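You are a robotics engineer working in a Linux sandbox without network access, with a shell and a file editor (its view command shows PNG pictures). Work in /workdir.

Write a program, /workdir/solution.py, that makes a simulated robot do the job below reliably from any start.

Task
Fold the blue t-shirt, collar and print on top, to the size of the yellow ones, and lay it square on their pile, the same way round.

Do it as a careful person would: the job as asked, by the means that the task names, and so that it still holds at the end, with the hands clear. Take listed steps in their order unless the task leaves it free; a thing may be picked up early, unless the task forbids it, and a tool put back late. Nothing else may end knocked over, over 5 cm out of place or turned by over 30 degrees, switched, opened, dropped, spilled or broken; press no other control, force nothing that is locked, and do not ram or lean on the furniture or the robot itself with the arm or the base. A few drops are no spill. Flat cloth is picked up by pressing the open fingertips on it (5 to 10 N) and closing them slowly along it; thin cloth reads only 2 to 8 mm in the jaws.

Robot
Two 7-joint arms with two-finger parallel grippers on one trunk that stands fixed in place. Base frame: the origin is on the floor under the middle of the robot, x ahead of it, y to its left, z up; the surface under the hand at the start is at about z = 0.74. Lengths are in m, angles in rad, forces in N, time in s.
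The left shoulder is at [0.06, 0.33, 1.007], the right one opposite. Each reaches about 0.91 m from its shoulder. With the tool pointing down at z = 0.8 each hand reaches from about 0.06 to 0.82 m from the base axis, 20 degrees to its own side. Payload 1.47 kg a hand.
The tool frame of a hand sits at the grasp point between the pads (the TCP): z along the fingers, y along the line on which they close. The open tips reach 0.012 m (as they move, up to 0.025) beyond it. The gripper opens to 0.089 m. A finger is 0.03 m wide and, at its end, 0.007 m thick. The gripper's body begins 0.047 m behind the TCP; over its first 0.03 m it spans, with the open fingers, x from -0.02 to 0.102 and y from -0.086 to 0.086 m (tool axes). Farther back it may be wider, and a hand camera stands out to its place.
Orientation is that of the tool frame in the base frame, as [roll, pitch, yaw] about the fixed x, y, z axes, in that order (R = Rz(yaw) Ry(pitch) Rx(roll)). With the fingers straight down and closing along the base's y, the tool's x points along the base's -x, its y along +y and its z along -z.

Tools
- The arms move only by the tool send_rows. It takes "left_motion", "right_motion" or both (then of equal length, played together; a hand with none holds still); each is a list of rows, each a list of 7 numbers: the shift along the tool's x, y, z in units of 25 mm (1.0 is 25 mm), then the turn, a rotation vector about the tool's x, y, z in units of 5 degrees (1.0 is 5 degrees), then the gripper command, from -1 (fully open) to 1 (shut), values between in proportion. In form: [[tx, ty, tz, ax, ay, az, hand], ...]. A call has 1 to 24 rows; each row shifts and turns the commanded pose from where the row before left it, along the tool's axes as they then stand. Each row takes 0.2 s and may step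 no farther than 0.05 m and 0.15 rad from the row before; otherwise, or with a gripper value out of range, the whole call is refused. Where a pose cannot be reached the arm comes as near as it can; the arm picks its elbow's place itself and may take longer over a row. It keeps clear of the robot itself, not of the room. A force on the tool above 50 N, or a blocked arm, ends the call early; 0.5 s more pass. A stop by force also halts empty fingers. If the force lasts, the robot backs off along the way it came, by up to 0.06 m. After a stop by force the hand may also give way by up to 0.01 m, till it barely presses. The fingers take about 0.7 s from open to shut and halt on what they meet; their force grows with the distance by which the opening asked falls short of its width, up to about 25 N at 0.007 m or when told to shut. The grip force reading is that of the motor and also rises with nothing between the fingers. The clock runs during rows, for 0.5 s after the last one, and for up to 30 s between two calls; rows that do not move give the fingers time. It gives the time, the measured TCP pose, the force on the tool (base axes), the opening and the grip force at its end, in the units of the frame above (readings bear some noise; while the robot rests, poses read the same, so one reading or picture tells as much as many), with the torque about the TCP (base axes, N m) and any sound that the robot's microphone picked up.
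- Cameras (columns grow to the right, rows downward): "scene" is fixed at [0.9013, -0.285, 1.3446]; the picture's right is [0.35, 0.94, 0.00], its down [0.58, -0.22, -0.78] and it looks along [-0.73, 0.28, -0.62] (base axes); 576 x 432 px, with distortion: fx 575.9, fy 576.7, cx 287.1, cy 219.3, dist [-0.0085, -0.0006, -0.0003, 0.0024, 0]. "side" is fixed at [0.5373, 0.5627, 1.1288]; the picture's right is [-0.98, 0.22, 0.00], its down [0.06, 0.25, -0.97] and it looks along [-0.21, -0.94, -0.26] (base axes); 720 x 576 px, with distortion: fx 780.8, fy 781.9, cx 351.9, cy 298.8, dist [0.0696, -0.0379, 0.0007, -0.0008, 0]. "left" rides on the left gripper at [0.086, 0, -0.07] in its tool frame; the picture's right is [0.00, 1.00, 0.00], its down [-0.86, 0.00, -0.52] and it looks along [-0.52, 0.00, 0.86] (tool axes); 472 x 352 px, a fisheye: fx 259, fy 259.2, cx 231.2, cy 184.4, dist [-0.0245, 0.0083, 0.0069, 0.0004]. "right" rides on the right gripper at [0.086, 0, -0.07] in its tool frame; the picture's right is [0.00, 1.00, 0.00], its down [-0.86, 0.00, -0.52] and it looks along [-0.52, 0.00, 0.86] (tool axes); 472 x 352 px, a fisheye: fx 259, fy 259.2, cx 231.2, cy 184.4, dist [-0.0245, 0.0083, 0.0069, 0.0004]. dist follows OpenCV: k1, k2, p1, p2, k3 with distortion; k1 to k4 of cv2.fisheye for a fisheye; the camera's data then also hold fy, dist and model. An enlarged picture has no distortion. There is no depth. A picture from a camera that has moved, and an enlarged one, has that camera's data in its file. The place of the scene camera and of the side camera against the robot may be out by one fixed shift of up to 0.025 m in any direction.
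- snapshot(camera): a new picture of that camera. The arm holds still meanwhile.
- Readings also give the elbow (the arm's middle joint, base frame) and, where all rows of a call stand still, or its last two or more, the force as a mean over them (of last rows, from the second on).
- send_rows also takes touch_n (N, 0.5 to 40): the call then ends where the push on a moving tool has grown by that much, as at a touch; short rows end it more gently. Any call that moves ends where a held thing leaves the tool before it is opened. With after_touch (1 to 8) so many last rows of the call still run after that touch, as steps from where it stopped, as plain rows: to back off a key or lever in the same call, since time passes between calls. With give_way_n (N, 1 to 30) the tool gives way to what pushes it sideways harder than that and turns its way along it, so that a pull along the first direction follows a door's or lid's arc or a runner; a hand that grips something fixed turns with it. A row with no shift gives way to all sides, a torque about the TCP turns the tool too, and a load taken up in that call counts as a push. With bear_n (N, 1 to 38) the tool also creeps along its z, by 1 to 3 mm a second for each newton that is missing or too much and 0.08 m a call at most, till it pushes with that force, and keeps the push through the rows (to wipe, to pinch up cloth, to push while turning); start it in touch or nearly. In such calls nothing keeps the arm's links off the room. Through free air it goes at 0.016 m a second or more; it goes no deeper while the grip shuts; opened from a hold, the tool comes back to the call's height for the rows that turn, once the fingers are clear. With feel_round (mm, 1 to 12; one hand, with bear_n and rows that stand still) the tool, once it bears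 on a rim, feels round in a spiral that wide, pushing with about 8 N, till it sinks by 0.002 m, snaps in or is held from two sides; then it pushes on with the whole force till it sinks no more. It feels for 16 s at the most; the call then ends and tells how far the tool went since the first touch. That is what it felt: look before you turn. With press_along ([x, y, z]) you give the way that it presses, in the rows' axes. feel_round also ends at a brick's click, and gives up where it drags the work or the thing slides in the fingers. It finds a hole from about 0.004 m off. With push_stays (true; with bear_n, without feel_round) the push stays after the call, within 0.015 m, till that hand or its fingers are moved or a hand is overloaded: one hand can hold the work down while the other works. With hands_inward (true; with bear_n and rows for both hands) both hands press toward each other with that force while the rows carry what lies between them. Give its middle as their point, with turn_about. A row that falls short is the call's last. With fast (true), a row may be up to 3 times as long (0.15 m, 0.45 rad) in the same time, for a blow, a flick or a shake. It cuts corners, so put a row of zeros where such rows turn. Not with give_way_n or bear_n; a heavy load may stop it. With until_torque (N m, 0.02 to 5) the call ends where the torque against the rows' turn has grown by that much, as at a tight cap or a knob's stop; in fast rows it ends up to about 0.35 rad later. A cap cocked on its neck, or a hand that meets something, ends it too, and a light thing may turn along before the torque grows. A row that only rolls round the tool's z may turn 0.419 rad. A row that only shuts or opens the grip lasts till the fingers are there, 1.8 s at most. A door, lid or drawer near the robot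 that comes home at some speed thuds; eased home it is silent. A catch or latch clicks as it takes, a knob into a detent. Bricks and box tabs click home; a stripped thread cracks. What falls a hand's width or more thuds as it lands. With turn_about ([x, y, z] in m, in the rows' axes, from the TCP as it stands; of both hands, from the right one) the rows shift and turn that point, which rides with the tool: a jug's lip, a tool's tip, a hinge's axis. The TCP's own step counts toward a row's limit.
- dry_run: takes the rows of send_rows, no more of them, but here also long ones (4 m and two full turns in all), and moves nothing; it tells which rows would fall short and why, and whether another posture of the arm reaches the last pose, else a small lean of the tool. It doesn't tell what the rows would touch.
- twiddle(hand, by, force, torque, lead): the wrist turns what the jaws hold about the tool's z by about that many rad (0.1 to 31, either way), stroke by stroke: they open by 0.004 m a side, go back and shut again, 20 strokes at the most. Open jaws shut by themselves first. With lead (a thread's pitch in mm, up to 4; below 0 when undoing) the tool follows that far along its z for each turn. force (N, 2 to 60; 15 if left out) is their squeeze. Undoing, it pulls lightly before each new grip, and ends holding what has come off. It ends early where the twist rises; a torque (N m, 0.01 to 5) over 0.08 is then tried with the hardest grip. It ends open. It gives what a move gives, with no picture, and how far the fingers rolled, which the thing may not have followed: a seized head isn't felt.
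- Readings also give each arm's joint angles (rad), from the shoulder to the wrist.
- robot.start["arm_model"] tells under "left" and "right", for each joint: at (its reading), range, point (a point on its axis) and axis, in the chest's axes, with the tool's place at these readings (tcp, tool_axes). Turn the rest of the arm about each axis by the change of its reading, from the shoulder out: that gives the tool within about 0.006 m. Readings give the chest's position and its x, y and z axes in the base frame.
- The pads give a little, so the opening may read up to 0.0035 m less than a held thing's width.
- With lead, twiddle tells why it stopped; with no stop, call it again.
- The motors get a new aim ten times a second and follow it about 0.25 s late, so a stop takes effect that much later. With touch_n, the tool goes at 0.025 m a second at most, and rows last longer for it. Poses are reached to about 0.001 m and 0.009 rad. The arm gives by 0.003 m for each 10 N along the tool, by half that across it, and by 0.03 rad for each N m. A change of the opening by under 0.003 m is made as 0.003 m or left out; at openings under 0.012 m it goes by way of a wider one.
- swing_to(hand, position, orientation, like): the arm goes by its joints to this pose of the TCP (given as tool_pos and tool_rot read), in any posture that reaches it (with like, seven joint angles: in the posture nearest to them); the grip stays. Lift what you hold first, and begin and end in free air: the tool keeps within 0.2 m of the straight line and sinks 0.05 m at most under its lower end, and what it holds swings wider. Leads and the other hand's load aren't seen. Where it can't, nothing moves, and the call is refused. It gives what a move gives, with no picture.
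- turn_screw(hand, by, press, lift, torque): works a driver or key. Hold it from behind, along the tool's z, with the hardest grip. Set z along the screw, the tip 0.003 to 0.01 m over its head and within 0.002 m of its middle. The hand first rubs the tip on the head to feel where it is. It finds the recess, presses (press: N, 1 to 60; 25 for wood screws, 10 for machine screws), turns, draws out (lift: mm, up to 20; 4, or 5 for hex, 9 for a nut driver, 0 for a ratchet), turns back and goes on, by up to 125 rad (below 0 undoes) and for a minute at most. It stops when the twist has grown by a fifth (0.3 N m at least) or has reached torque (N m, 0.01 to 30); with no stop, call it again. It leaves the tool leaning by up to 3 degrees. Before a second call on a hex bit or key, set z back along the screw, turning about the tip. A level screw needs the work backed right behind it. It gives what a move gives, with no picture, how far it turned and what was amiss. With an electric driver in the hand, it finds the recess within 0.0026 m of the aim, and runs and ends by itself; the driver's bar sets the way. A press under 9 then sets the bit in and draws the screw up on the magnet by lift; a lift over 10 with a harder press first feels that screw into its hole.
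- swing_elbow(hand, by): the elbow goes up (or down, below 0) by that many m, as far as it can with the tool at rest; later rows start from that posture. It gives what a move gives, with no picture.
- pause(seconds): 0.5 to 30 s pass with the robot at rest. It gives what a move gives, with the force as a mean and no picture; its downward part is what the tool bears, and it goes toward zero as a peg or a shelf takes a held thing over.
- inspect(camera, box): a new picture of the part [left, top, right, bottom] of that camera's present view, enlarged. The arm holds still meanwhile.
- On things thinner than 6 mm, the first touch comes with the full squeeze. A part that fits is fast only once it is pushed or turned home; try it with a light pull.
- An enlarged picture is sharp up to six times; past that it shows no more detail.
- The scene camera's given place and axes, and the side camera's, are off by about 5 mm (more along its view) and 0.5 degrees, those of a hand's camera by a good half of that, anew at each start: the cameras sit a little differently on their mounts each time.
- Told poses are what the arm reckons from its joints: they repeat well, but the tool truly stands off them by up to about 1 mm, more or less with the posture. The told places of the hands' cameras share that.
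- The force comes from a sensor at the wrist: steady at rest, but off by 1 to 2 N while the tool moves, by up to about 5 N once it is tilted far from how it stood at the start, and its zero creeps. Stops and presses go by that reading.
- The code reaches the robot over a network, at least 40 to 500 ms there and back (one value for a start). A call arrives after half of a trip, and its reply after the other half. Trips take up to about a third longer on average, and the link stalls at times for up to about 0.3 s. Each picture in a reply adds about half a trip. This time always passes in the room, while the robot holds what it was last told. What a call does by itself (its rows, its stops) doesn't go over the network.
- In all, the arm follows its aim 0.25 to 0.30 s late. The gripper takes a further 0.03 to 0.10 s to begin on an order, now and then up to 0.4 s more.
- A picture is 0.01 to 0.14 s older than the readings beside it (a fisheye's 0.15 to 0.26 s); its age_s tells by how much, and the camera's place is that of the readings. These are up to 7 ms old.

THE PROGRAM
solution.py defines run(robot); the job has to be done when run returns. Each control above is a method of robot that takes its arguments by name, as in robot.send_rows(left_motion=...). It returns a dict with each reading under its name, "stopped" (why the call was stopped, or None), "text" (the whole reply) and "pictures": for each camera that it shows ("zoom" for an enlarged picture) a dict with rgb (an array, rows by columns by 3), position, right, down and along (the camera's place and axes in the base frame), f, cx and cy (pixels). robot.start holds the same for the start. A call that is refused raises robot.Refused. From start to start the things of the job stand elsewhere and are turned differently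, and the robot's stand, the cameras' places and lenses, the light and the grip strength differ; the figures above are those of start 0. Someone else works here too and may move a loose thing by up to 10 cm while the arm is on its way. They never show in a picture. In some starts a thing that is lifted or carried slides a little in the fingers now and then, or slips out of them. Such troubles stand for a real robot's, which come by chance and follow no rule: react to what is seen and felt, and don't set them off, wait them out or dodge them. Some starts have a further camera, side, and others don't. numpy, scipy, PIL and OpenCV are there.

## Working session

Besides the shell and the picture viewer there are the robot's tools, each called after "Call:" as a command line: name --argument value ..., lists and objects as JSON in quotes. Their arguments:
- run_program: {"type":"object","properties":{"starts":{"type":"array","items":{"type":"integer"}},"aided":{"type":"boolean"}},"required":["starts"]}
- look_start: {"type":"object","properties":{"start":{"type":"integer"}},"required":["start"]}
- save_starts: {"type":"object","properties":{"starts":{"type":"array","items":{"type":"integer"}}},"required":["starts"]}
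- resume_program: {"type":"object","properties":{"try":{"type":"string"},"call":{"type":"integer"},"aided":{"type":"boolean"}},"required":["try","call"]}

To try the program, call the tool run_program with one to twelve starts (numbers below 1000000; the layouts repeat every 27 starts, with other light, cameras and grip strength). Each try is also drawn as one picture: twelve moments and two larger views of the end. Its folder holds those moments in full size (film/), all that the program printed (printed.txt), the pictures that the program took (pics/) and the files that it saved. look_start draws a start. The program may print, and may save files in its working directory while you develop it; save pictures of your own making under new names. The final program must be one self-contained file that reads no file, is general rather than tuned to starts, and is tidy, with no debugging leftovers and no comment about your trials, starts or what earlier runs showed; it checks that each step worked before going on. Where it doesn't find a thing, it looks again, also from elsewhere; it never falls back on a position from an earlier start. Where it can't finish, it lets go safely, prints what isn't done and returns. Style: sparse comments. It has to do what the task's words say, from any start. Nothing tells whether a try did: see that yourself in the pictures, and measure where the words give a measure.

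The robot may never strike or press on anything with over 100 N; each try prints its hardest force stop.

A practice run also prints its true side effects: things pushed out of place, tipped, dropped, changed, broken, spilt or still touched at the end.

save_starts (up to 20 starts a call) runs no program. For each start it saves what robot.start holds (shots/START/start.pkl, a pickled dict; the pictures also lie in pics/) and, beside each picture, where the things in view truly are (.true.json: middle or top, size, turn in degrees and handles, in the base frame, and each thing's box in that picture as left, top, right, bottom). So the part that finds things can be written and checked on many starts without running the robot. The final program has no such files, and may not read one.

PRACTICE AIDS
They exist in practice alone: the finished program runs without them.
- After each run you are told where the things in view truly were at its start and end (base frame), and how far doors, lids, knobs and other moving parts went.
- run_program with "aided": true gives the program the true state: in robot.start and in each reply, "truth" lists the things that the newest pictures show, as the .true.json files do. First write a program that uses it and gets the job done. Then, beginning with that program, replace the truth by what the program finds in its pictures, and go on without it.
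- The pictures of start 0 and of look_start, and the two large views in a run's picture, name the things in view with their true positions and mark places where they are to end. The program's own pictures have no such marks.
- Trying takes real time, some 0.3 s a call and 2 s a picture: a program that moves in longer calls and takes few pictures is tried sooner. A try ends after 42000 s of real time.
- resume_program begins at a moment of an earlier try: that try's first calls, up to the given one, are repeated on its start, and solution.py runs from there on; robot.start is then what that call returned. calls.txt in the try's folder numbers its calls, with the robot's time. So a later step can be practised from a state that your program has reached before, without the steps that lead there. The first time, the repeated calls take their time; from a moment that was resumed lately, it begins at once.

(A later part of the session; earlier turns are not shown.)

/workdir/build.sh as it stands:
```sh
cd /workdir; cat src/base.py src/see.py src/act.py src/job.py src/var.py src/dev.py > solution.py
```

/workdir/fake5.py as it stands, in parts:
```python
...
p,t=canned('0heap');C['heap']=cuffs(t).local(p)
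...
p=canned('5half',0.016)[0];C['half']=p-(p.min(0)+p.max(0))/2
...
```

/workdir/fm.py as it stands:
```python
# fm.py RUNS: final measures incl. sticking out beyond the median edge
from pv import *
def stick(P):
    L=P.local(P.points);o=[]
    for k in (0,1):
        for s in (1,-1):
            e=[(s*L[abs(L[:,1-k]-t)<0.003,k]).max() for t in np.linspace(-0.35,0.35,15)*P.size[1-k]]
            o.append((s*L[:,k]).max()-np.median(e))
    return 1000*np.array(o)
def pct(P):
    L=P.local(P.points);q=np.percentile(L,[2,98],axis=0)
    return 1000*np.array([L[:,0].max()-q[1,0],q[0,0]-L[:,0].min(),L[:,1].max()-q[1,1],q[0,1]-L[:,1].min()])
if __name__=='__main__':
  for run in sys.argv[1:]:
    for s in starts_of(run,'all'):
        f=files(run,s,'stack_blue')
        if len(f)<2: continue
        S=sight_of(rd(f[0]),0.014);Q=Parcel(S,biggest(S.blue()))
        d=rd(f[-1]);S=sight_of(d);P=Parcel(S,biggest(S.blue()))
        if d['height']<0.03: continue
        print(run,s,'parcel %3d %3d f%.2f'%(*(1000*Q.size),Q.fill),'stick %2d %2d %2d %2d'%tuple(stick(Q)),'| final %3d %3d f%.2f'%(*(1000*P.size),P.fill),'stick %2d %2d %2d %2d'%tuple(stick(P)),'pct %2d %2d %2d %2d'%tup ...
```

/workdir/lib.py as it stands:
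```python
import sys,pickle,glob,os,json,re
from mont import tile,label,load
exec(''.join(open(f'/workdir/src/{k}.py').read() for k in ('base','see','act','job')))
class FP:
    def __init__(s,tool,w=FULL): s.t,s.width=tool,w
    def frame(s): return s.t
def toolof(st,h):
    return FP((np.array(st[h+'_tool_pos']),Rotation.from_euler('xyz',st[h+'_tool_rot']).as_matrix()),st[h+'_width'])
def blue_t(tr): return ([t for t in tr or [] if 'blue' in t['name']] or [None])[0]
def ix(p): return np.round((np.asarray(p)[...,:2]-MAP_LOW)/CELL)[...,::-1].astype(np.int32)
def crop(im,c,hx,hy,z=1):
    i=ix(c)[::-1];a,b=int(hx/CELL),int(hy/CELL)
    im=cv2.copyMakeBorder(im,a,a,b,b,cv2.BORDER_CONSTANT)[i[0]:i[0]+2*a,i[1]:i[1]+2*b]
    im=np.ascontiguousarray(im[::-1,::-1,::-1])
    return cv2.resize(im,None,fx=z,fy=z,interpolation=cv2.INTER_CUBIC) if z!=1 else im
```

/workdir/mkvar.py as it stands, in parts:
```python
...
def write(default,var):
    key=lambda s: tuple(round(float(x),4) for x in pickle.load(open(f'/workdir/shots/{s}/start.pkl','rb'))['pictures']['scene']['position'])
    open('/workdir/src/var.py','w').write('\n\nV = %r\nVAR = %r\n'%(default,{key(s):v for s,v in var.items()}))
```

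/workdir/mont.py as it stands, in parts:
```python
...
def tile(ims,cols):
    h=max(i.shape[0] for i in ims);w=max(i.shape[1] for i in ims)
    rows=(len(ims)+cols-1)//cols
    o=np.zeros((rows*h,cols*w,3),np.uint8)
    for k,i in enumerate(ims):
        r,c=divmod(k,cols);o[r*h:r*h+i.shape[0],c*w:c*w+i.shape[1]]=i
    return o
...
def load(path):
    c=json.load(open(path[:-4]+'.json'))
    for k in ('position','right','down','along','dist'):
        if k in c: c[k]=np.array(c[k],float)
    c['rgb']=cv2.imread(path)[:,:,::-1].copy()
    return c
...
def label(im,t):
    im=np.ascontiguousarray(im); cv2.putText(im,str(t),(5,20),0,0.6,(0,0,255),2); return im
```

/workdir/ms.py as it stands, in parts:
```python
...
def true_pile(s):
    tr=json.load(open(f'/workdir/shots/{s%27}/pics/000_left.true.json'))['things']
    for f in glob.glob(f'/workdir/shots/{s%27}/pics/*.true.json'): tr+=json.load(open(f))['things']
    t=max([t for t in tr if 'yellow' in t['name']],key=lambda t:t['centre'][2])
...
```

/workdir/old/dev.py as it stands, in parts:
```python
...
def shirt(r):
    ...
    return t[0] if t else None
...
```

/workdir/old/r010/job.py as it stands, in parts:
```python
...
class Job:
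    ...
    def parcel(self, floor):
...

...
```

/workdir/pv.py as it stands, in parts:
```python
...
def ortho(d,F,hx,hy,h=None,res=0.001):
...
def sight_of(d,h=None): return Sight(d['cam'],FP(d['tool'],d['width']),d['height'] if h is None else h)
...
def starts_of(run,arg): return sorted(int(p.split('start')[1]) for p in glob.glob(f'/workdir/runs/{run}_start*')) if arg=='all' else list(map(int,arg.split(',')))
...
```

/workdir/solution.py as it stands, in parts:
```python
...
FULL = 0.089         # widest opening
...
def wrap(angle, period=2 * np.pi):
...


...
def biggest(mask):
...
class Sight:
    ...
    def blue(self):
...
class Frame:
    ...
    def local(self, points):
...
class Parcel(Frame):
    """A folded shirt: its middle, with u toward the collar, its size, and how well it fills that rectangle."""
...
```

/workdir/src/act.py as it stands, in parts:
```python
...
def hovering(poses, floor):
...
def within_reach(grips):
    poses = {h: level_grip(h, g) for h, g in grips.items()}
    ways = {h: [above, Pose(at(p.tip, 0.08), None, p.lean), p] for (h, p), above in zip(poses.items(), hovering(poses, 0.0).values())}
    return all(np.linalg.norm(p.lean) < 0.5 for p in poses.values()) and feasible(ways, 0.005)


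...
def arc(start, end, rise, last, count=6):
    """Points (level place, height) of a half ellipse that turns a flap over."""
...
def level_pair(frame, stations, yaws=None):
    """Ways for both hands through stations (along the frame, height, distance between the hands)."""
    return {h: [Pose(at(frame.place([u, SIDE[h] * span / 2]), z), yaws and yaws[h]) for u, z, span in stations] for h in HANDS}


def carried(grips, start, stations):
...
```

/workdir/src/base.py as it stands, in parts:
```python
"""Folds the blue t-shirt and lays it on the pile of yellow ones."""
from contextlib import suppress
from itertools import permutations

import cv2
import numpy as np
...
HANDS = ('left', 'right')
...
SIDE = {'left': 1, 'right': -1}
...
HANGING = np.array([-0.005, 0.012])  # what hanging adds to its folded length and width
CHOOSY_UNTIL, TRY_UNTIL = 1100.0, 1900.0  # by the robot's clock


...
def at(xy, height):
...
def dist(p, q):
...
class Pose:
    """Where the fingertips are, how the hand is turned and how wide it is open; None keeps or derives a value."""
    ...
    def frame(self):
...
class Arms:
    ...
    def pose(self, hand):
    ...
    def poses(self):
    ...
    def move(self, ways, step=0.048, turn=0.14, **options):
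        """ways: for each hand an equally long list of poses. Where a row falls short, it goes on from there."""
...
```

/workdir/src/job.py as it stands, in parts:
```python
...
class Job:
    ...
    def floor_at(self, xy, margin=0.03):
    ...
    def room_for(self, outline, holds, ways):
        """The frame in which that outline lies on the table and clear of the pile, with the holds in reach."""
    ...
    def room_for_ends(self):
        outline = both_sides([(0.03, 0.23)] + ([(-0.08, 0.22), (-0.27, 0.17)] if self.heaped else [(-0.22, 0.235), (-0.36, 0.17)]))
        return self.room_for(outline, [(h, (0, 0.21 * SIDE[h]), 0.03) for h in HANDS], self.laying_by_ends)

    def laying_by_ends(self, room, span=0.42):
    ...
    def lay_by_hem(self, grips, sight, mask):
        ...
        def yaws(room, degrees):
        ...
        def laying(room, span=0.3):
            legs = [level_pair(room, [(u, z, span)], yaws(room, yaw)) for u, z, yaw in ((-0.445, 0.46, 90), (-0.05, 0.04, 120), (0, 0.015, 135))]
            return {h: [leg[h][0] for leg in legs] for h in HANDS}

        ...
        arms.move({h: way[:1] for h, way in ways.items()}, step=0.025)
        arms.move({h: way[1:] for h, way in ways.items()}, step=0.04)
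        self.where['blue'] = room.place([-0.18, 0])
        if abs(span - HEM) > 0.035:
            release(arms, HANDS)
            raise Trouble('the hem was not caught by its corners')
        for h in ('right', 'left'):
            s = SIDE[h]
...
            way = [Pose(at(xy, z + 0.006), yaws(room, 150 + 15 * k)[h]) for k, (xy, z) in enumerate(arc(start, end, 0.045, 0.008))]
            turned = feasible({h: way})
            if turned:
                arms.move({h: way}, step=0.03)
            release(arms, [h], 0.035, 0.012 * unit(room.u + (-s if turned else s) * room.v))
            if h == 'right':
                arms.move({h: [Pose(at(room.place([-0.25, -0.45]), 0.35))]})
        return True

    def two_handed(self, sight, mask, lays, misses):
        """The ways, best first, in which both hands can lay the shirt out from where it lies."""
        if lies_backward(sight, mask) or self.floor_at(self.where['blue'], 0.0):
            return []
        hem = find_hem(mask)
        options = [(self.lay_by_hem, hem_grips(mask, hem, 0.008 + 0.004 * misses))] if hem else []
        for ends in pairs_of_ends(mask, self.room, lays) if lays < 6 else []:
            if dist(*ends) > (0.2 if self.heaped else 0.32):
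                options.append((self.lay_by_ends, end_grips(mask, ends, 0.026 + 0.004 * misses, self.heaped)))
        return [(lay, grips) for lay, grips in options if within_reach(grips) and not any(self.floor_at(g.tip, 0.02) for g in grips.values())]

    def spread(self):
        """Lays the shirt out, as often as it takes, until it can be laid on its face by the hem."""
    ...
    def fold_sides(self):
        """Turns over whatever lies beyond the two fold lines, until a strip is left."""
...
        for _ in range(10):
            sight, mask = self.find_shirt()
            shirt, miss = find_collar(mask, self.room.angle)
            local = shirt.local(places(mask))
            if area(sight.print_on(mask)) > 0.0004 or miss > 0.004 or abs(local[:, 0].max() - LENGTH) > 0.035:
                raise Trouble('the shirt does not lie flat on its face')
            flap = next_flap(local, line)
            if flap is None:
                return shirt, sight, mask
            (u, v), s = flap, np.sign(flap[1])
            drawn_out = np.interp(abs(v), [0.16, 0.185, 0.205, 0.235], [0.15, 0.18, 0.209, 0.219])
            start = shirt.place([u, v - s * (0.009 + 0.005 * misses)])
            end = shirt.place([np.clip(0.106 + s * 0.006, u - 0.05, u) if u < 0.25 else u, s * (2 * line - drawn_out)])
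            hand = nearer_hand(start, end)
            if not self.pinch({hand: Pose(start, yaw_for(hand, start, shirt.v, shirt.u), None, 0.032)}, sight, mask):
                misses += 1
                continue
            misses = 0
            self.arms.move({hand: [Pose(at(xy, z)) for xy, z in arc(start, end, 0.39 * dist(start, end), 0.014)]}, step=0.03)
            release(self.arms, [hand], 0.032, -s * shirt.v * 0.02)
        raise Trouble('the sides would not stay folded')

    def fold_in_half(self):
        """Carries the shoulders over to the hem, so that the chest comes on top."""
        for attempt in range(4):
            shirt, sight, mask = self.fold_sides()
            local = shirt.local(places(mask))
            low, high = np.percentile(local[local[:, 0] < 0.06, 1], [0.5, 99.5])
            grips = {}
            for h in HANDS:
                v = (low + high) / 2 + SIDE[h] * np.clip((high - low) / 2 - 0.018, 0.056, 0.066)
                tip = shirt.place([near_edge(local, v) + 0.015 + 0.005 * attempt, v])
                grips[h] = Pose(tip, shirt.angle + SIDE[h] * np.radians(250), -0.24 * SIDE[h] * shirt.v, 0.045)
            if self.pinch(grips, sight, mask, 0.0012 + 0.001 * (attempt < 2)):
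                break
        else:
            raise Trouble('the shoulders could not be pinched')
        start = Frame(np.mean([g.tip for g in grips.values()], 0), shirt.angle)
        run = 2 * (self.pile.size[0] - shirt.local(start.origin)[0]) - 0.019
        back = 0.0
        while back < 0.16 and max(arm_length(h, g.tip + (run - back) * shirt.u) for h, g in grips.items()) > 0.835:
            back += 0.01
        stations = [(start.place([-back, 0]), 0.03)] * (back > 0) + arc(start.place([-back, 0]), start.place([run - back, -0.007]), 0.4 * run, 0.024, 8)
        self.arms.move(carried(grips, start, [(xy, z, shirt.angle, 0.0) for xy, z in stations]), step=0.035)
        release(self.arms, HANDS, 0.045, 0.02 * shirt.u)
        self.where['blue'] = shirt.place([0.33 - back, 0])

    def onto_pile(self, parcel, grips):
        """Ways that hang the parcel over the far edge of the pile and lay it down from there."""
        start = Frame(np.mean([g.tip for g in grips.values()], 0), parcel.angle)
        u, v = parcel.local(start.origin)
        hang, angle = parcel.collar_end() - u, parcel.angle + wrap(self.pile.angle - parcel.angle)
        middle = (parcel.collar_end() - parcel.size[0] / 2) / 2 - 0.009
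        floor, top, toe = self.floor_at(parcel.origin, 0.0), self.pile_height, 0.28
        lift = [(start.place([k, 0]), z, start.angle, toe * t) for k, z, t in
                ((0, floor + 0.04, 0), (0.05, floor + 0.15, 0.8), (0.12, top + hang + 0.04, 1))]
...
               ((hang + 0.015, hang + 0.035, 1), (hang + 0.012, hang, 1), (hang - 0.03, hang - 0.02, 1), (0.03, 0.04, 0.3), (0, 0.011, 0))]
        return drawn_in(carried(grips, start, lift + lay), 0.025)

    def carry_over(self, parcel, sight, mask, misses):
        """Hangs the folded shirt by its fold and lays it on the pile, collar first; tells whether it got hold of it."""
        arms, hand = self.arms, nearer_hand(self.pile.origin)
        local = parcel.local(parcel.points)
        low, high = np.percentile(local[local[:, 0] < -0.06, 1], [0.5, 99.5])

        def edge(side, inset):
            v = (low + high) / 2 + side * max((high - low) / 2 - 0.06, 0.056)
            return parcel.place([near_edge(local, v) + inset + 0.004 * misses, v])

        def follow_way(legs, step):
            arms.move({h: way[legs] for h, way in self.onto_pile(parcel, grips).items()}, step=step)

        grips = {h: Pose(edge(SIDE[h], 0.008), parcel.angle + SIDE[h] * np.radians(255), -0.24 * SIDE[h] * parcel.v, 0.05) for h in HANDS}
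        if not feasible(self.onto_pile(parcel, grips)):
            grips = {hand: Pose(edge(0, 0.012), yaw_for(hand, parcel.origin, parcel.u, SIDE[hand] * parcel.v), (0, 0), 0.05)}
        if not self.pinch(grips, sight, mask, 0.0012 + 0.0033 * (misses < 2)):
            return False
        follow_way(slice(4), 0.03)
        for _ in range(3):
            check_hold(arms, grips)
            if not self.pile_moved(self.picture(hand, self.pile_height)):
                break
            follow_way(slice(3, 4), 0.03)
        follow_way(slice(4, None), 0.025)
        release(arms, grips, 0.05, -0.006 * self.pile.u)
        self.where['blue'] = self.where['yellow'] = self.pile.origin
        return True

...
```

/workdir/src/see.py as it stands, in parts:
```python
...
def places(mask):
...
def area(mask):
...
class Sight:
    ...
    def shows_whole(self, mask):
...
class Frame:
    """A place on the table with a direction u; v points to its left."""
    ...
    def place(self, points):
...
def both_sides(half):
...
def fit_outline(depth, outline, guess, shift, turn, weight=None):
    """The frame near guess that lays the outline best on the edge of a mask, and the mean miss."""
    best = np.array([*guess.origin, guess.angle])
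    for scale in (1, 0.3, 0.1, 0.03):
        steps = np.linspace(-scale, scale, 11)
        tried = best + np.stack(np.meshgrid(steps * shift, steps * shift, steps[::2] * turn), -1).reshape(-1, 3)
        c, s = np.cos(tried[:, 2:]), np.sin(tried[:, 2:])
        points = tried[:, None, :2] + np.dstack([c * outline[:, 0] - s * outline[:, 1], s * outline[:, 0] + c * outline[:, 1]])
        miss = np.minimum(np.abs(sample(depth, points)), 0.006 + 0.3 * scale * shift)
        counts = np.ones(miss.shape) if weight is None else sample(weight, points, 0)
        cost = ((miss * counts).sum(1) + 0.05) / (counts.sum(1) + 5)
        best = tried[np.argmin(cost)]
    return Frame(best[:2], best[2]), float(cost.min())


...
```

```bash
cd /workdir && python3 - <<'E'
def edit(p,pairs):
    s=open(p).read()
    for a,b in pairs:
        assert s.count(a)==1,(a,s.count(a))
        s=s.replace(a,b)
    open(p,'w').write(s)
edit('src/base.py',[
('''"""Folds the blue t-shirt and lays it on the pile of yellow ones."""''',
'''"""Folds the blue t-shirt and lays it on the pile of yellow ones.

The hands' cameras find the pile and the shirt. The shirt is drawn out by its sleeves, laid on its face by
the hem, folded in from both sides and then in half, and at last hung by its fold and laid on the pile.
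"""'''),
("CHOOSY_UNTIL, TRY_UNTIL = 1100.0, 1900.0  # by the robot's clock\n",
 "EASE = 0.021                         # how far a side fold eases outward after it is made\nCHOOSY_UNTIL, TRY_UNTIL = 1100.0, 1900.0  # by the robot's clock\n"),
])
edit('src/see.py',[
("""        points = tried[:, None, :2] + np.dstack([c * outline[:, 0] - s * outline[:, 1], s * outline[:, 0] + c * outline[:, 1]])
""","""        points = tried[:, None, :2] + np.dstack([c * u - s * v, s * u + c * v])
"""),
("    best = np.array([*guess.origin, guess.angle])\n","    best, (u, v) = np.array([*guess.origin, guess.angle]), outline.T\n"),
])
edit('src/act.py',[
("""    ways = {h: [above, Pose(at(p.tip, 0.08), None, p.lean), p] for (h, p), above in zip(poses.items(), hovering(poses, 0.0).values())}
""","""    above = hovering(poses, 0.0)
    ways = {h: [above[h], Pose(at(p.tip, 0.08), None, p.lean), p] for h, p in poses.items()}
"""),
("""    return {h: [Pose(at(frame.place([u, SIDE[h] * span / 2]), z), yaws and yaws[h]) for u, z, span in stations] for h in HANDS}
""","""    return {h: [Pose(at(frame.place([u, SIDE[h] * span / 2]), z), yaws and yaws[h]) for u, z, span in stations]
            for h in HANDS}
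"""),
])
edit('src/job.py',[
("""        outline = both_sides([(0.03, 0.23)] + ([(-0.08, 0.22), (-0.27, 0.17)] if self.heaped else [(-0.22, 0.235), (-0.36, 0.17)]))
        return self.room_for(outline, [(h, (0, 0.21 * SIDE[h]), 0.03) for h in HANDS], self.laying_by_ends)
""","""        trail = [(-0.08, 0.22), (-0.27, 0.17)] if self.heaped else [(-0.22, 0.235), (-0.36, 0.17)]
        holds = [(h, (0, 0.21 * SIDE[h]), 0.03) for h in HANDS]
        return self.room_for(both_sides([(0.03, 0.23)] + trail), holds, self.laying_by_ends)
"""),
("""            legs = [level_pair(room, [(u, z, span)], yaws(room, yaw)) for u, z, yaw in ((-0.445, 0.46, 90), (-0.05, 0.04, 120), (0, 0.015, 135))]
""","""            stations = (-0.445, 0.46, 90), (-0.05, 0.04, 120), (0, 0.015, 135)
            legs = [level_pair(room, [(u, z, span)], yaws(room, yaw)) for u, z, yaw in stations]
"""),
("""            start, end = arms.pose(h).tip[:2], room.place([0, s * 0.025])
            way = [Pose(at(xy, z + 0.006), yaws(room, 150 + 15 * k)[h]) for k, (xy, z) in enumerate(arc(start, end, 0.045, 0.008))]
""","""            inward_arc = arc(arms.pose(h).tip[:2], room.place([0, s * 0.025]), 0.045, 0.008)
            way = [Pose(at(xy, z + 0.006), yaws(room, 150 + 15 * k)[h]) for k, (xy, z) in enumerate(inward_arc)]
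"""),
("""        return [(lay, grips) for lay, grips in options if within_reach(grips) and not any(self.floor_at(g.tip, 0.02) for g in grips.values())]
""","""        return [(lay, grips) for lay, grips in options
                if within_reach(grips) and not any(self.floor_at(g.tip, 0.02) for g in grips.values())]
"""),
("line, misses = self.pile.size[1] / 2 - 0.021, 0  # the folds ease outward afterwards","line, misses = self.pile.size[1] / 2 - EASE, 0"),
("""            self.arms.move({hand: [Pose(at(xy, z)) for xy, z in arc(start, end, 0.39 * dist(start, end), 0.014)]}, step=0.03)
""","""            over = arc(start, end, 0.39 * dist(start, end), 0.014)
            self.arms.move({hand: [Pose(at(xy, z)) for xy, z in over]}, step=0.03)
"""),
("[0]) - 0.019\n        back = 0.0\n","[0]) - 0.017\n        back = 0.0  # how far to draw the strip nearer first, so that the hem is within reach\n"),
("""        stations = [(start.place([-back, 0]), 0.03)] * (back > 0) + arc(start.place([-back, 0]), start.place([run - back, -0.007]), 0.4 * run, 0.024, 8)
""","""        first, last = start.place([[-back, 0], [run - back, -0.007]])
        stations = [(first, 0.03)] * (back > 0) + arc(first, last, 0.4 * run, 0.024, 8)
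"""),
("/ 2 - 0.009\n","/ 2 - 0.013\n"),
("""        lay = [(self.pile.place([u - middle + k, v - 0.005]), top + z, angle, toe * t) for k, z, t in
               ((hang + 0.015, hang + 0.035, 1), (hang + 0.012, hang, 1), (hang - 0.03, hang - 0.02, 1), (0.03, 0.04, 0.3), (0, 0.011, 0))]
""","""        lay = [(self.pile.place([u - middle + k, v - 0.005]), top + z, angle, toe * t) for k, z, t in
               ((hang + 0.015, hang + 0.035, 1), (hang + 0.012, hang, 1), (hang - 0.03, hang - 0.02, 1),
                (0.03, 0.04, 0.3), (0, 0.011, 0))]
"""),
("""        grips = {h: Pose(edge(SIDE[h], 0.008), parcel.angle + SIDE[h] * np.radians(255), -0.24 * SIDE[h] * parcel.v, 0.05) for h in HANDS}
""","""        grips = {h: Pose(edge(s, 0.008), parcel.angle + s * np.radians(255), -0.24 * s * parcel.v, 0.05)
                 for h, s in SIDE.items()}
"""),
])
E
cat > final.sh <<'E'
cd /workdir; cat src/base.py src/see.py src/act.py src/job.py > solution.py
E
sh build.sh; timeout 500 python3 fake5.py 0 19 26 2>&1 | tail -4 | cut -c1-220; sh final.sh; python3 -m pyflakes solution.py 2>&1 | head; python3 -c "import ast;ast.parse(open('solution.py').read())"; wc solution.py; grep -n "truth\|V\[\|open(\|pickle" solution.py; sed -n 1,34p solution.py
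```

```text
0 room 0.60 -0.21   0 e0.084 p0.040 ends:l0.0r0.0/25 room 0.70 -0.15   5 e0.063 p0.040 _hem:l0.0r0.0/116 ides:r0.0 ides:r0.0 half:l0.2r0.2/69 over:l0.2r0.2/47 
19 room 0.57 0.00   0 e0.084 p0.254 ends:l0.0r0.0/60 room 0.67 0.01   0 e0.064 p0.224 _hem:l0.0r0.0/116 ides:r0.0 ides:l0.0 half:l0.2r0.2/69 over:l0.2r0.2/47 {'over r lean': 1.4}
26 room 0.68 -0.23   0 e0.068 p0.050 ends:l0.0r0.0/59 room 0.79 -0.12  10 e0.058 p0.039 _hem:l0.0r0.0/116 ides:r0.0 ides:r0.0 half:l0.2r0.2/70 over:l0.2r0.2/47 
python3.13: No module named pyflakes
 1145  6726 53361 solution.py
"""Folds the blue t-shirt and lays it on the pile of yellow ones.

The hands' cameras find the pile and the shirt. The shirt is drawn out by its sleeves, laid on its face by
the hem, folded in from both sides and then in half, and at last hung by its fold and laid on the pile.
"""
from contextlib import suppress
from itertools import permutations

import cv2
import numpy as np
from scipy import ndimage
from scipy.spatial.transform import Rotation

HANDS = ('left', 'right')
OTHER = {'left': 'right', 'right': 'left'}
SIDE = {'left': 1, 'right': -1}
SHOULDER = {h: np.array([0.06, 0.33 * SIDE[h], 1.007]) for h in HANDS}
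HOME = {h: np.array([0.3, 0.47 * SIDE[h], 1.15]) for h in HANDS}
TIP = 0.025          # shut fingertips beyond the TCP
FULL = 0.089         # widest opening
WRIST_REACH = 0.638  # shoulder to wrist, with a margin
TABLE_Z = 0.74
CELL = 0.002
MAP_LOW, MAP_SHAPE = np.array([0.1, -0.9]), (480, 900)

# The flat shirt, measured from the middle of its collar end: toward the hem, and to one side.
LENGTH, HEM, MOTIF = 0.435, 0.316, 0.139
COLLAR = [(0.008, 0.0), (0.005, 0.025), (0.0, 0.048), (0.010, 0.062), (0.019, 0.078)]
FLANK = [(0.04, 0.127), (0.12, 0.24), (0.19, 0.2), (0.18, 0.16), (LENGTH, HEM / 2)]
HANGING = np.array([-0.005, 0.012])  # what hanging adds to its folded length and width
EASE = 0.021                         # how far a side fold eases outward after it is made
CHOOSY_UNTIL, TRY_UNTIL = 1100.0, 1900.0  # by the robot's clock
```

Call:
run_program --starts '[309,310,311,312,313,314,315,316,317,321,322,323]' --aided false

```text
start 309: the program ran to its end; ended at 261 s after 110 calls; force stops 0; side effects: none; picture: runs/028_start309/film.png
truly, at the start (base frame, m): blue t-shirt middle [0.527, -0.113, 0.772], its own corners (two of the hem, then the upper outer ends) [[0.45, -0.094, 0.741], [0.521, -0.107, 0.741], [0.545, -0.222, 0.741], [0.497, -0.023, 0.741]], the middle of its top edge [0.6, -0.159, 0.745], 21% lying open; folded yellow t-shirt middle [0.453, 0.194, 0.771], turned -111.0 degrees; folded yellow t-shirt middle [0.463, 0.197, 0.75], turned -113.0 degrees
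truly, at the end (base frame, m): blue t-shirt middle [0.441, 0.197, 0.797], its own corners (two of the hem, then the upper outer ends) [[0.509, 0.192, 0.786], [0.468, 0.168, 0.787], [0.501, 0.232, 0.81], [0.468, 0.215, 0.8]], the middle of its top edge [0.553, 0.144, 0.783], 27% lying open
The blue t-shirt lies folded on the pile.

start 310: the program ran to its end; ended at 240 s after 107 calls; force stops 0; side effects: none; picture: runs/028_start310/film.png
truly, at the start (base frame, m): blue t-shirt middle [0.573, -0.076, 0.772], its own corners (two of the hem, then the upper outer ends) [[0.496, -0.096, 0.741], [0.566, -0.074, 0.741], [0.641, -0.163, 0.741], [0.504, -0.012, 0.741]], the middle of its top edge [0.66, -0.081, 0.745], 20% lying open; folded yellow t-shirt middle [0.509, 0.165, 0.771], turned -88.0 degrees; folded yellow t-shirt middle [0.519, 0.17, 0.75], turned -90.0 degrees
truly, at the end (base frame, m): blue t-shirt middle [0.506, 0.166, 0.796], its own corners (two of the hem, then the upper outer ends) [[0.563, 0.161, 0.787], [0.569, 0.138, 0.793], [0.546, 0.227, 0.806], [0.54, 0.128, 0.797]], the middle of its top edge [0.625, 0.163, 0.784], 25% lying open
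The blue t-shirt lies folded on the pile.

start 311: the program ran to its end; ended at 249 s after 104 calls; force stops 0; side effects: none; picture: runs/028_start311/film.png
truly, at the start (base frame, m): blue t-shirt middle [0.494, -0.03, 0.772], its own corners (two of the hem, then the upper outer ends) [[0.421, -0.061, 0.741], [0.486, -0.029, 0.741], [0.573, -0.106, 0.741], [0.416, 0.024, 0.741]], the middle of its top edge [0.58, -0.023, 0.745], 21% lying open; folded yellow t-shirt middle [0.494, 0.244, 0.771], turned -74.0 degrees; folded yellow t-shirt middle [0.503, 0.256, 0.75], turned -76.0 degrees
truly, at the end (base frame, m): blue t-shirt middle [0.482, 0.24, 0.797], its own corners (two of the hem, then the upper outer ends) [[0.539, 0.263, 0.792], [0.519, 0.25, 0.788], [0.528, 0.261, 0.798], [0.465, 0.311, 0.795]], the middle of its top edge [0.59, 0.276, 0.783], 26% lying open
The blue t-shirt lies folded on the pile.

start 312: the program ran to its end; ended at 275 s after 107 calls; force stops 0; side effects: none; picture: runs/028_start312/film.png
truly, at the start (base frame, m): blue t-shirt middle [0.542, -0.26, 0.772], its own corners (two of the hem, then the upper outer ends) [[0.464, -0.242, 0.741], [0.536, -0.255, 0.741], [0.561, -0.368, 0.741], [0.51, -0.171, 0.741]], the middle of its top edge [0.616, -0.305, 0.745], 21% lying open; folded yellow t-shirt middle [0.423, -0.033, 0.771], turned -79.0 degrees; folded yellow t-shirt middle [0.434, -0.021, 0.75], turned -81.0 degrees
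truly, at the end (base frame, m): blue t-shirt middle [0.41, -0.032, 0.798], its own corners (two of the hem, then the upper outer ends) [[0.476, -0.016, 0.799], [0.469, -0.038, 0.79], [0.447, -0.012, 0.81], [0.366, 0.013, 0.795]], the middle of its top edge [0.522, -0.008, 0.783], 26% lying open
The blue t-shirt lies folded on the pile.

start 313: the program ran to its end; ended at 578 s after 246 calls; force stops 0; side effects: none; picture: runs/028_start313/film.png
truly, at the start (base frame, m): blue t-shirt middle [0.556, -0.053, 0.772], its own corners (two of the hem, then the upper outer ends) [[0.485, -0.089, 0.741], [0.548, -0.052, 0.741], [0.641, -0.123, 0.741], [0.474, -0.005, 0.741]], the middle of its top edge [0.642, -0.04, 0.745], 21% lying open; folded yellow t-shirt middle [0.568, 0.178, 0.771], turned -80.0 degrees; folded yellow t-shirt middle [0.579, 0.19, 0.75], turned -82.0 degrees
truly, at the end (base frame, m): blue t-shirt middle [0.564, 0.178, 0.797], its own corners (two of the hem, then the upper outer ends) [[0.643, 0.219, 0.783], [0.62, 0.16, 0.787], [0.623, 0.19, 0.804], [0.561, 0.191, 0.798]], the middle of its top edge [0.68, 0.197, 0.784], 28% lying open
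Attempt 1 failed: the shirt is not folded square to the size of the others.
The blue t-shirt lies folded on the pile.

start 314: the program ran to its end; ended at 252 s after 111 calls; force stops 0; side effects: none; picture: runs/028_start314/film.png
truly, at the start (base frame, m): blue t-shirt middle [0.538, -0.051, 0.772], its own corners (two of the hem, then the upper outer ends) [[0.462, -0.028, 0.741], [0.533, -0.045, 0.741], [0.551, -0.161, 0.741], [0.513, 0.04, 0.741]], the middle of its top edge [0.609, -0.101, 0.745], 20% lying open; folded yellow t-shirt middle [0.518, 0.192, 0.771], turned -69.0 degrees; folded yellow t-shirt middle [0.527, 0.201, 0.75], turned -72.0 degrees
truly, at the end (base frame, m): blue t-shirt middle [0.513, 0.189, 0.798], its own corners (two of the hem, then the upper outer ends) [[0.557, 0.222, 0.797], [0.583, 0.199, 0.8], [0.543, 0.242, 0.812], [0.523, 0.199, 0.795]], the middle of its top edge [0.609, 0.233, 0.783], 25% lying open
The blue t-shirt lies folded on the pile.

start 315: the program ran to its end; ended at 247 s after 108 calls; force stops 0; side effects: none; picture: runs/028_start315/film.png
truly, at the start (base frame, m): blue t-shirt middle [0.501, -0.103, 0.772], its own corners (two of the hem, then the upper outer ends) [[0.422, -0.111, 0.741], [0.494, -0.1, 0.741], [0.554, -0.2, 0.741], [0.443, -0.028, 0.741]], the middle of its top edge [0.585, -0.123, 0.745], 21% lying open; folded yellow t-shirt middle [0.527, 0.181, 0.771], turned -104.0 degrees; folded yellow t-shirt middle [0.536, 0.18, 0.75], turned -106.0 degrees
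truly, at the end (base frame, m): blue t-shirt middle [0.511, 0.187, 0.798], its own corners (two of the hem, then the upper outer ends) [[0.575, 0.194, 0.784], [0.554, 0.166, 0.787], [0.564, 0.226, 0.807], [0.532, 0.201, 0.802]], the middle of its top edge [0.614, 0.152, 0.783], 24% lying open
The blue t-shirt lies folded on the pile.

start 316: the program ran to its end; ended at 309 s after 118 calls; force stops 0; side effects: none; picture: runs/028_start316/film.png
truly, at the start (base frame, m): blue t-shirt middle [0.42, 0.319, 0.772], its own corners (two of the hem, then the upper outer ends) [[0.342, 0.304, 0.741], [0.412, 0.321, 0.741], [0.482, 0.228, 0.741], [0.355, 0.388, 0.741]], the middle of its top edge [0.506, 0.308, 0.745], 20% lying open; folded yellow t-shirt middle [0.36, 0.548, 0.771], turned -81.0 degrees; folded yellow t-shirt middle [0.371, 0.559, 0.75], turned -84.0 degrees
truly, at the end (base frame, m): blue t-shirt middle [0.356, 0.541, 0.798], its own corners (two of the hem, then the upper outer ends) [[0.392, 0.541, 0.787], [0.401, 0.524, 0.789], [0.409, 0.599, 0.799], [0.395, 0.546, 0.795]], the middle of its top edge [0.475, 0.547, 0.783], 25% lying open; folded yellow t-shirt middle [0.36, 0.548, 0.771], turned -81.0 degrees; folded yellow t-shirt middle [0.371, 0.559, 0.75], turned -84.0 degrees
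The blue t-shirt lies folded on the pile.

start 317: the program ran to its end; ended at 226 s after 99 calls; force stops 0; side effects: none; picture: runs/028_start317/film.png
truly, at the start (base frame, m): blue t-shirt middle [0.644, 0.163, 0.772], its own corners (two of the hem, then the upper outer ends) [[0.566, 0.177, 0.741], [0.638, 0.168, 0.741], [0.669, 0.055, 0.741], [0.609, 0.25, 0.741]], the middle of its top edge [0.72, 0.121, 0.745], 21% lying open; folded yellow t-shirt middle [0.631, 0.395, 0.771], turned -100.0 degrees; folded yellow t-shirt middle [0.641, 0.392, 0.75], turned -102.0 degrees
truly, at the end (base frame, m): blue t-shirt middle [0.614, 0.4, 0.798], its own corners (two of the hem, then the upper outer ends) [[0.656, 0.403, 0.788], [0.664, 0.381, 0.786], [0.65, 0.408, 0.805], [0.647, 0.388, 0.796]], the middle of its top edge [0.738, 0.376, 0.783], 28% lying open
The blue t-shirt lies folded on the pile.

start 321: the program ran to its end; ended at 289 s after 113 calls; force stops 0; side effects: none; picture: runs/028_start321/film.png
truly, at the start (base frame, m): blue t-shirt middle [0.631, -0.028, 0.772], its own corners (two of the hem, then the upper outer ends) [[0.552, -0.02, 0.741], [0.625, -0.023, 0.741], [0.665, -0.133, 0.741], [0.589, 0.056, 0.741]], the middle of its top edge [0.711, -0.063, 0.745], 20% lying open; folded yellow t-shirt middle [0.467, 0.254, 0.771], turned -88.0 degrees; folded yellow t-shirt middle [0.477, 0.259, 0.75], turned -90.0 degrees
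truly, at the end (base frame, m): blue t-shirt middle [0.452, 0.26, 0.795], its own corners (two of the hem, then the upper outer ends) [[0.514, 0.264, 0.787], [0.525, 0.229, 0.796], [0.477, 0.317, 0.806], [0.477, 0.268, 0.796]], the middle of its top edge [0.57, 0.257, 0.783], 27% lying open
The blue t-shirt lies folded on the pile.

start 322: the program ran to its end; ended at 277 s after 109 calls; force stops 0; side effects: none; picture: runs/028_start322/film.png
truly, at the start (base frame, m): blue t-shirt middle [0.604, -0.038, 0.772], its own corners (two of the hem, then the upper outer ends) [[0.525, -0.034, 0.741], [0.598, -0.033, 0.741], [0.642, -0.141, 0.741], [0.558, 0.045, 0.741]], the middle of its top edge [0.685, -0.07, 0.745], 20% lying open; folded yellow t-shirt middle [0.625, 0.233, 0.771], turned -113.0 degrees
truly, at the end (base frame, m): blue t-shirt middle [0.614, 0.236, 0.797], its own corners (two of the hem, then the upper outer ends) [[0.669, 0.203, 0.79], [0.649, 0.2, 0.793], [0.684, 0.267, 0.807], [0.617, 0.297, 0.798]], the middle of its top edge [0.719, 0.184, 0.783], 26% lying open
The blue t-shirt lies folded on the pile.

start 323: the program ran to its end; ended at 250 s after 110 calls; force stops 0; side effects: none; picture: runs/028_start323/film.png
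truly, at the start (base frame, m): blue t-shirt middle [0.654, -0.04, 0.772], its own corners (two of the hem, then the upper outer ends) [[0.579, -0.015, 0.741], [0.649, -0.034, 0.741], [0.664, -0.15, 0.741], [0.631, 0.052, 0.741]], the middle of its top edge [0.724, -0.092, 0.745], 21% lying open; folded yellow t-shirt middle [0.644, 0.185, 0.771], turned -118.0 degrees; folded yellow t-shirt middle [0.653, 0.189, 0.75], turned -120.0 degrees
truly, at the end (base frame, m): blue t-shirt middle [0.63, 0.194, 0.797], its own corners (two of the hem, then the upper outer ends) [[0.669, 0.183, 0.788], [0.658, 0.147, 0.787], [0.703, 0.211, 0.808], [0.666, 0.2, 0.799]], the middle of its top edge [0.745, 0.133, 0.783], 28% lying open
The blue t-shirt lies folded on the pile.
```

```bash
cd /workdir; cp solution.py old/final_028.py; cp -r src old/src_028; ls runs/028_start309/pics | tail -5; cat > fin.py <<'E'
# fin.py RUN: measures the last hand-camera picture of final (non-dev) runs against the true pile
from pv import *
from ms import true_pile
from fm import stick
run=sys.argv[1];ims=[]
for s in starts_of(run,sys.argv[2] if len(sys.argv)>2 else 'all'):
    f=sorted(glob.glob(f'runs/{run}_start{s}/pics/*_left.png')+glob.glob(f'runs/{run}_start{s}/pics/*_right.png'),key=lambda p:int(os.path.basename(p).split('_')[0]))[-1]
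    c=load(f);R=np.array([-0.857*c['down']-0.515*c['along'],c['right'],-0.515*c['down']+0.857*c['along']]).T
    d=dict(cam=c,tool=(c['position']-R@[0.086,0,-0.07],R),width=FULL,height=0.05)
    S=sight_of(d);P=Parcel(S,biggest(S.blue()));T=true_pile(s);L=T.local(P.points)
    print(s,os.path.basename(f),'size %3d x %3d fill %.2f angle %3d'%(*(1000*P.size),P.fill,np.degrees(wrap(P.angle-T.angle))),'stick %2d %2d %2d %2d'%tuple(stick(P)),
      'edges far%3d near%3d left%3d right%3d'%tuple(1000*np.array([L[:,0].max()-.1135,-L[:,0].min()-.1135,L[:,1].max()-.0935,-L[:,1].min()-.0935])),'print off %d'%(1000*P.local(P.motif.mean(0))[1]))
    im=ortho(d,T,0.15,0.13);cv2.rectangle(im,(130-94,150-114),(130+94,150+114),(0,0,255),1);ims.append(label(im,s))
cv2.imwrite('v/a.png',tile(ims,6))
E
python3 fin.py 028
```

```text
128_right.png
133_left.json
133_left.png
139_right.json
139_right.png
309 139_right.png size 232 x 186 fill 0.90 angle   2 stick  5  1  0  3 edges far  4 near  1 left -1 right -2 print off -1
310 130_right.png size 223 x 183 fill 0.92 angle   0 stick  2  2  1  3 edges far  6 near-12 left -1 right -1 print off 1
311 129_right.png size 235 x 187 fill 0.87 angle   0 stick 11  2  2  7 edges far  2 near  4 left -4 right  2 print off 5
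312 135_right.png size 228 x 202 fill 0.85 angle   1 stick  8  4  5  5 edges far  0 near -1 left 12 right  1 print off 11
313 287_right.png size 223 x 205 fill 0.88 angle   2 stick  4  4  8  2 edges far  1 near -7 left 20 right  0 print off 0
314 135_right.png size 222 x 188 fill 0.88 angle   1 stick  8  2  2  4 edges far -3 near -1 left  0 right  0 print off 12
315 132_left.png size 219 x 177 fill 0.89 angle   3 stick  8  2  1  2 edges far -8 near  2 left  4 right-15 print off -7
316 148_left.png size 235 x 188 fill 0.85 angle   0 stick  8  2  5 13 edges far 10 near -3 left-10 right 10 print off 3
317 124_left.png size 242 x 198 fill 0.85 angle   3 stick  8  9  3  6 edges far  2 near  9 left 10 right  0 print off -6
321 142_right.png size 224 x 195 fill 0.89 angle  -2 stick  8  0  2  6 edges far -2 near -1 left  4 right  3 print off 10
322 137_left.png size 226 x 191 fill 0.88 angle   2 stick  4  2  2  8 edges far  0 near -1 left  4 right -2 print off -5
323 136_right.png size 243 x 181 fill 0.91 angle   2 stick  8  1  1  1 edges far 13 near  3 left -1 right -4 print off 3
```

View /workdir/v/a.png

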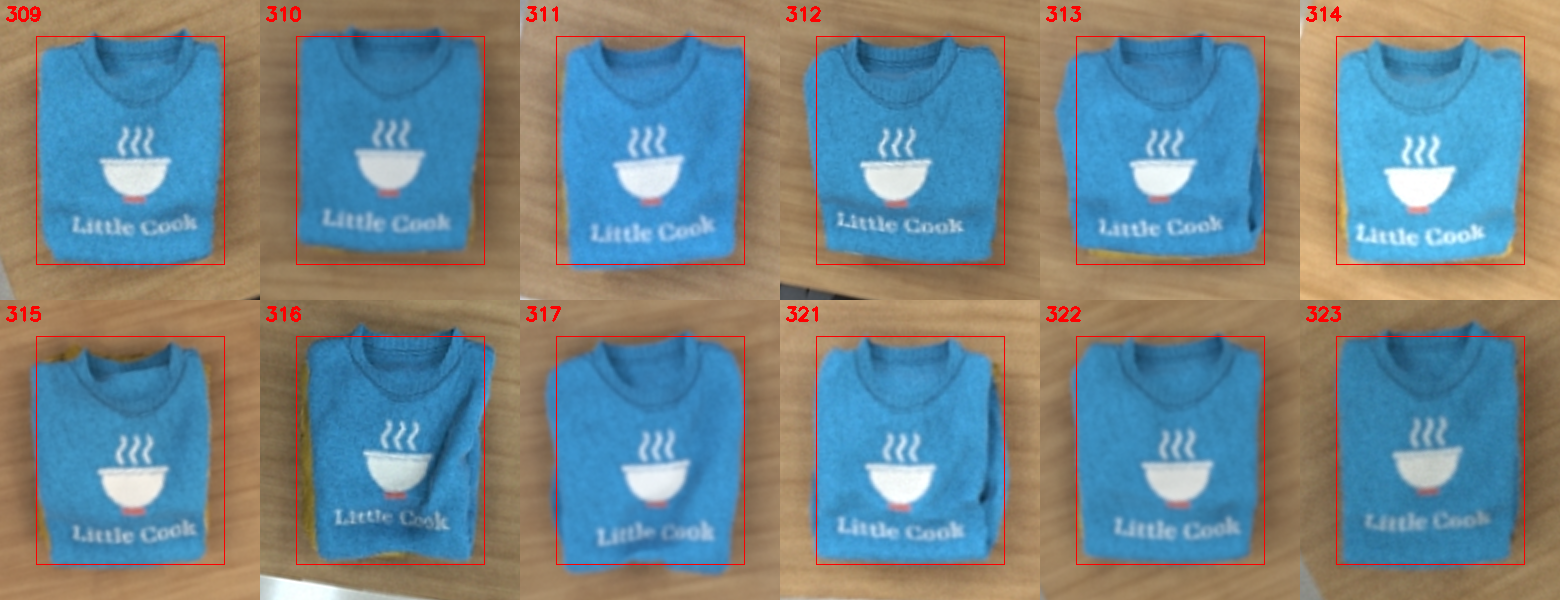

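View /workdir/runs/028_start313/film.png

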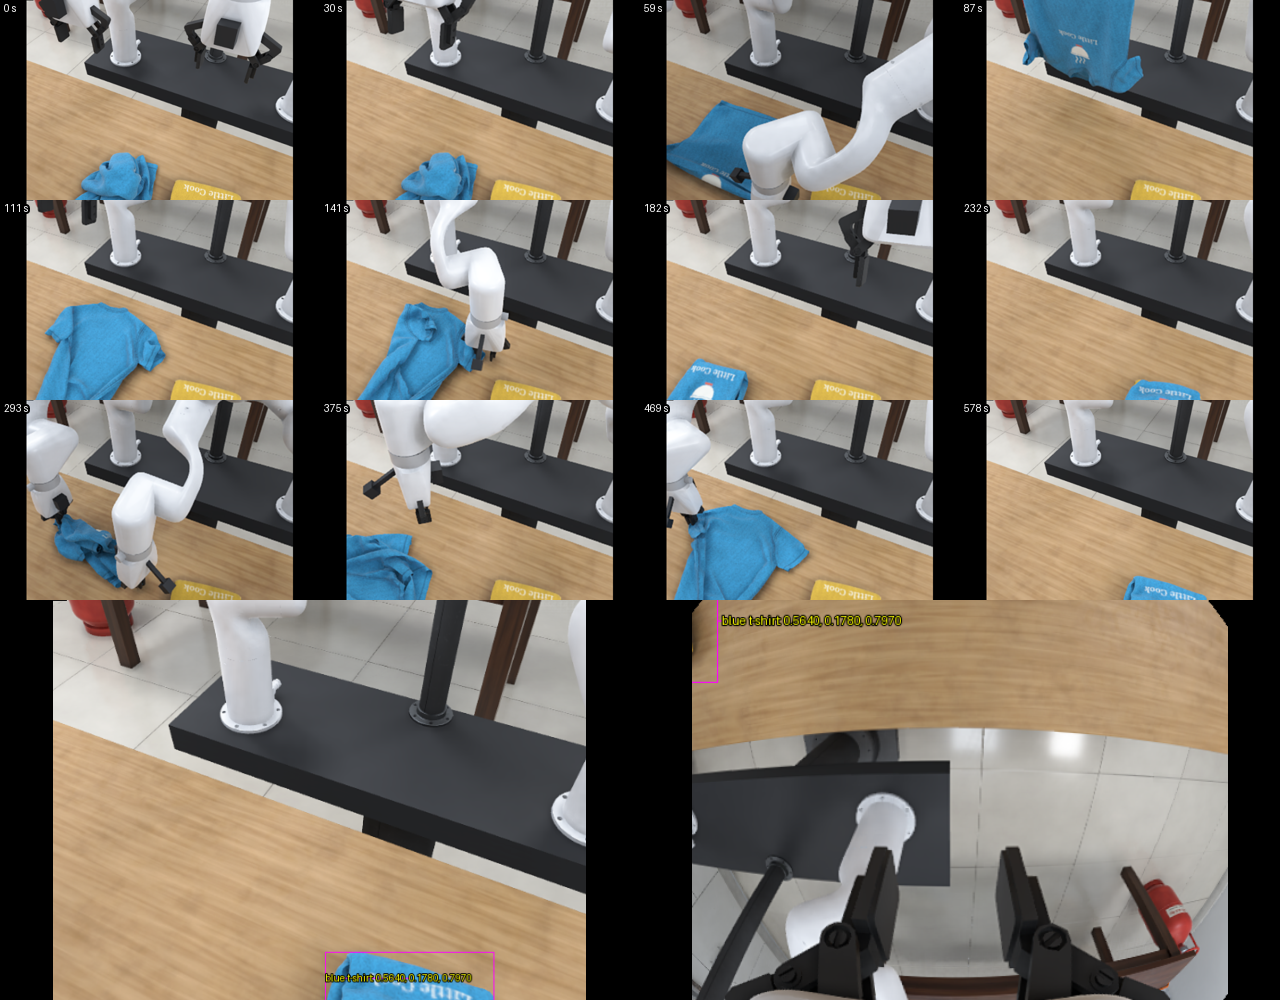

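```bash
cd /workdir && ls runs/028_start316/film | tr '\n' ' '; cat > t22.py <<'E'
from pv import *
from ms import true_pile
def dd(f,h):
    c=load(f);R=np.array([-0.857*c['down']-0.515*c['along'],c['right'],-0.515*c['down']+0.857*c['along']]).T
    return dict(cam=c,tool=(c['position']-R@[0.086,0,-0.07],R),width=FULL,height=h)
ims=[]
for s,lo,hi in ((313,60,140),(316,85,150),(317,70,130)):
    fs=sorted(glob.glob(f'runs/028_start{s}/pics/*_left.png')+glob.glob(f'runs/028_start{s}/pics/*_right.png'),key=lambda p:int(os.path.basename(p).split('_')[0]))
    row=[]
    for f in fs:
        k=int(os.path.basename(f).split('_')[0]);d=dd(f,0.014)
        if lo<=k<=hi and d['cam']['position'][2]>1.15:
            S=sight_of(d);m=biggest(S.blue())
            if area(m)>0.02 and S.shows_whole(m):
                p=places(m).mean(0)
                if dist(p,true_pile(s).origin)<0.08: d['height']=0.056;S=sight_of(d);m=biggest(S.blue())
                P=Parcel(S,m);print(s,k,(1000*P.size).round(),round(P.fill,2))
                row.append(label(ortho(d,Frame(P.origin,0),0.23,0.17,res=0.0011),'%d %d'%(s,k)))
    ims+=(row[-4:]+[np.zeros_like(row[0])]*4)[:4]
cv2.imwrite('v/a.png',tile(ims,4))
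E
python3 t22.py
```

```text
00_0s.png 01_20s.png 02_40s.png 03_63s.png 04_87s.png 05_107s.png 06_131s.png 07_157s.png 08_186s.png 09_224s.png 10_265s.png 11_309s.png 313 70 [436. 364.] 0.63
313 83 [432. 302.] 0.64
313 95 [434. 169.] 0.82
313 110 [215. 197.] 0.82
313 114 [216. 187.] 0.84
313 131 [219. 230.] 0.8
313 139 [220. 230.] 0.8
316 87 [443. 289.] 0.64
316 93 [442. 292.] 0.65
316 105 [444. 161.] 0.87
316 111 [441. 159.] 0.87
316 132 [238. 166.] 0.93
316 148 [234. 185.] 0.84
317 80 [441. 289.] 0.65
317 92 [440. 170.] 0.86
317 105 [235. 196.] 0.88
317 108 [234. 182.] 0.91
317 124 [240. 195.] 0.85
```

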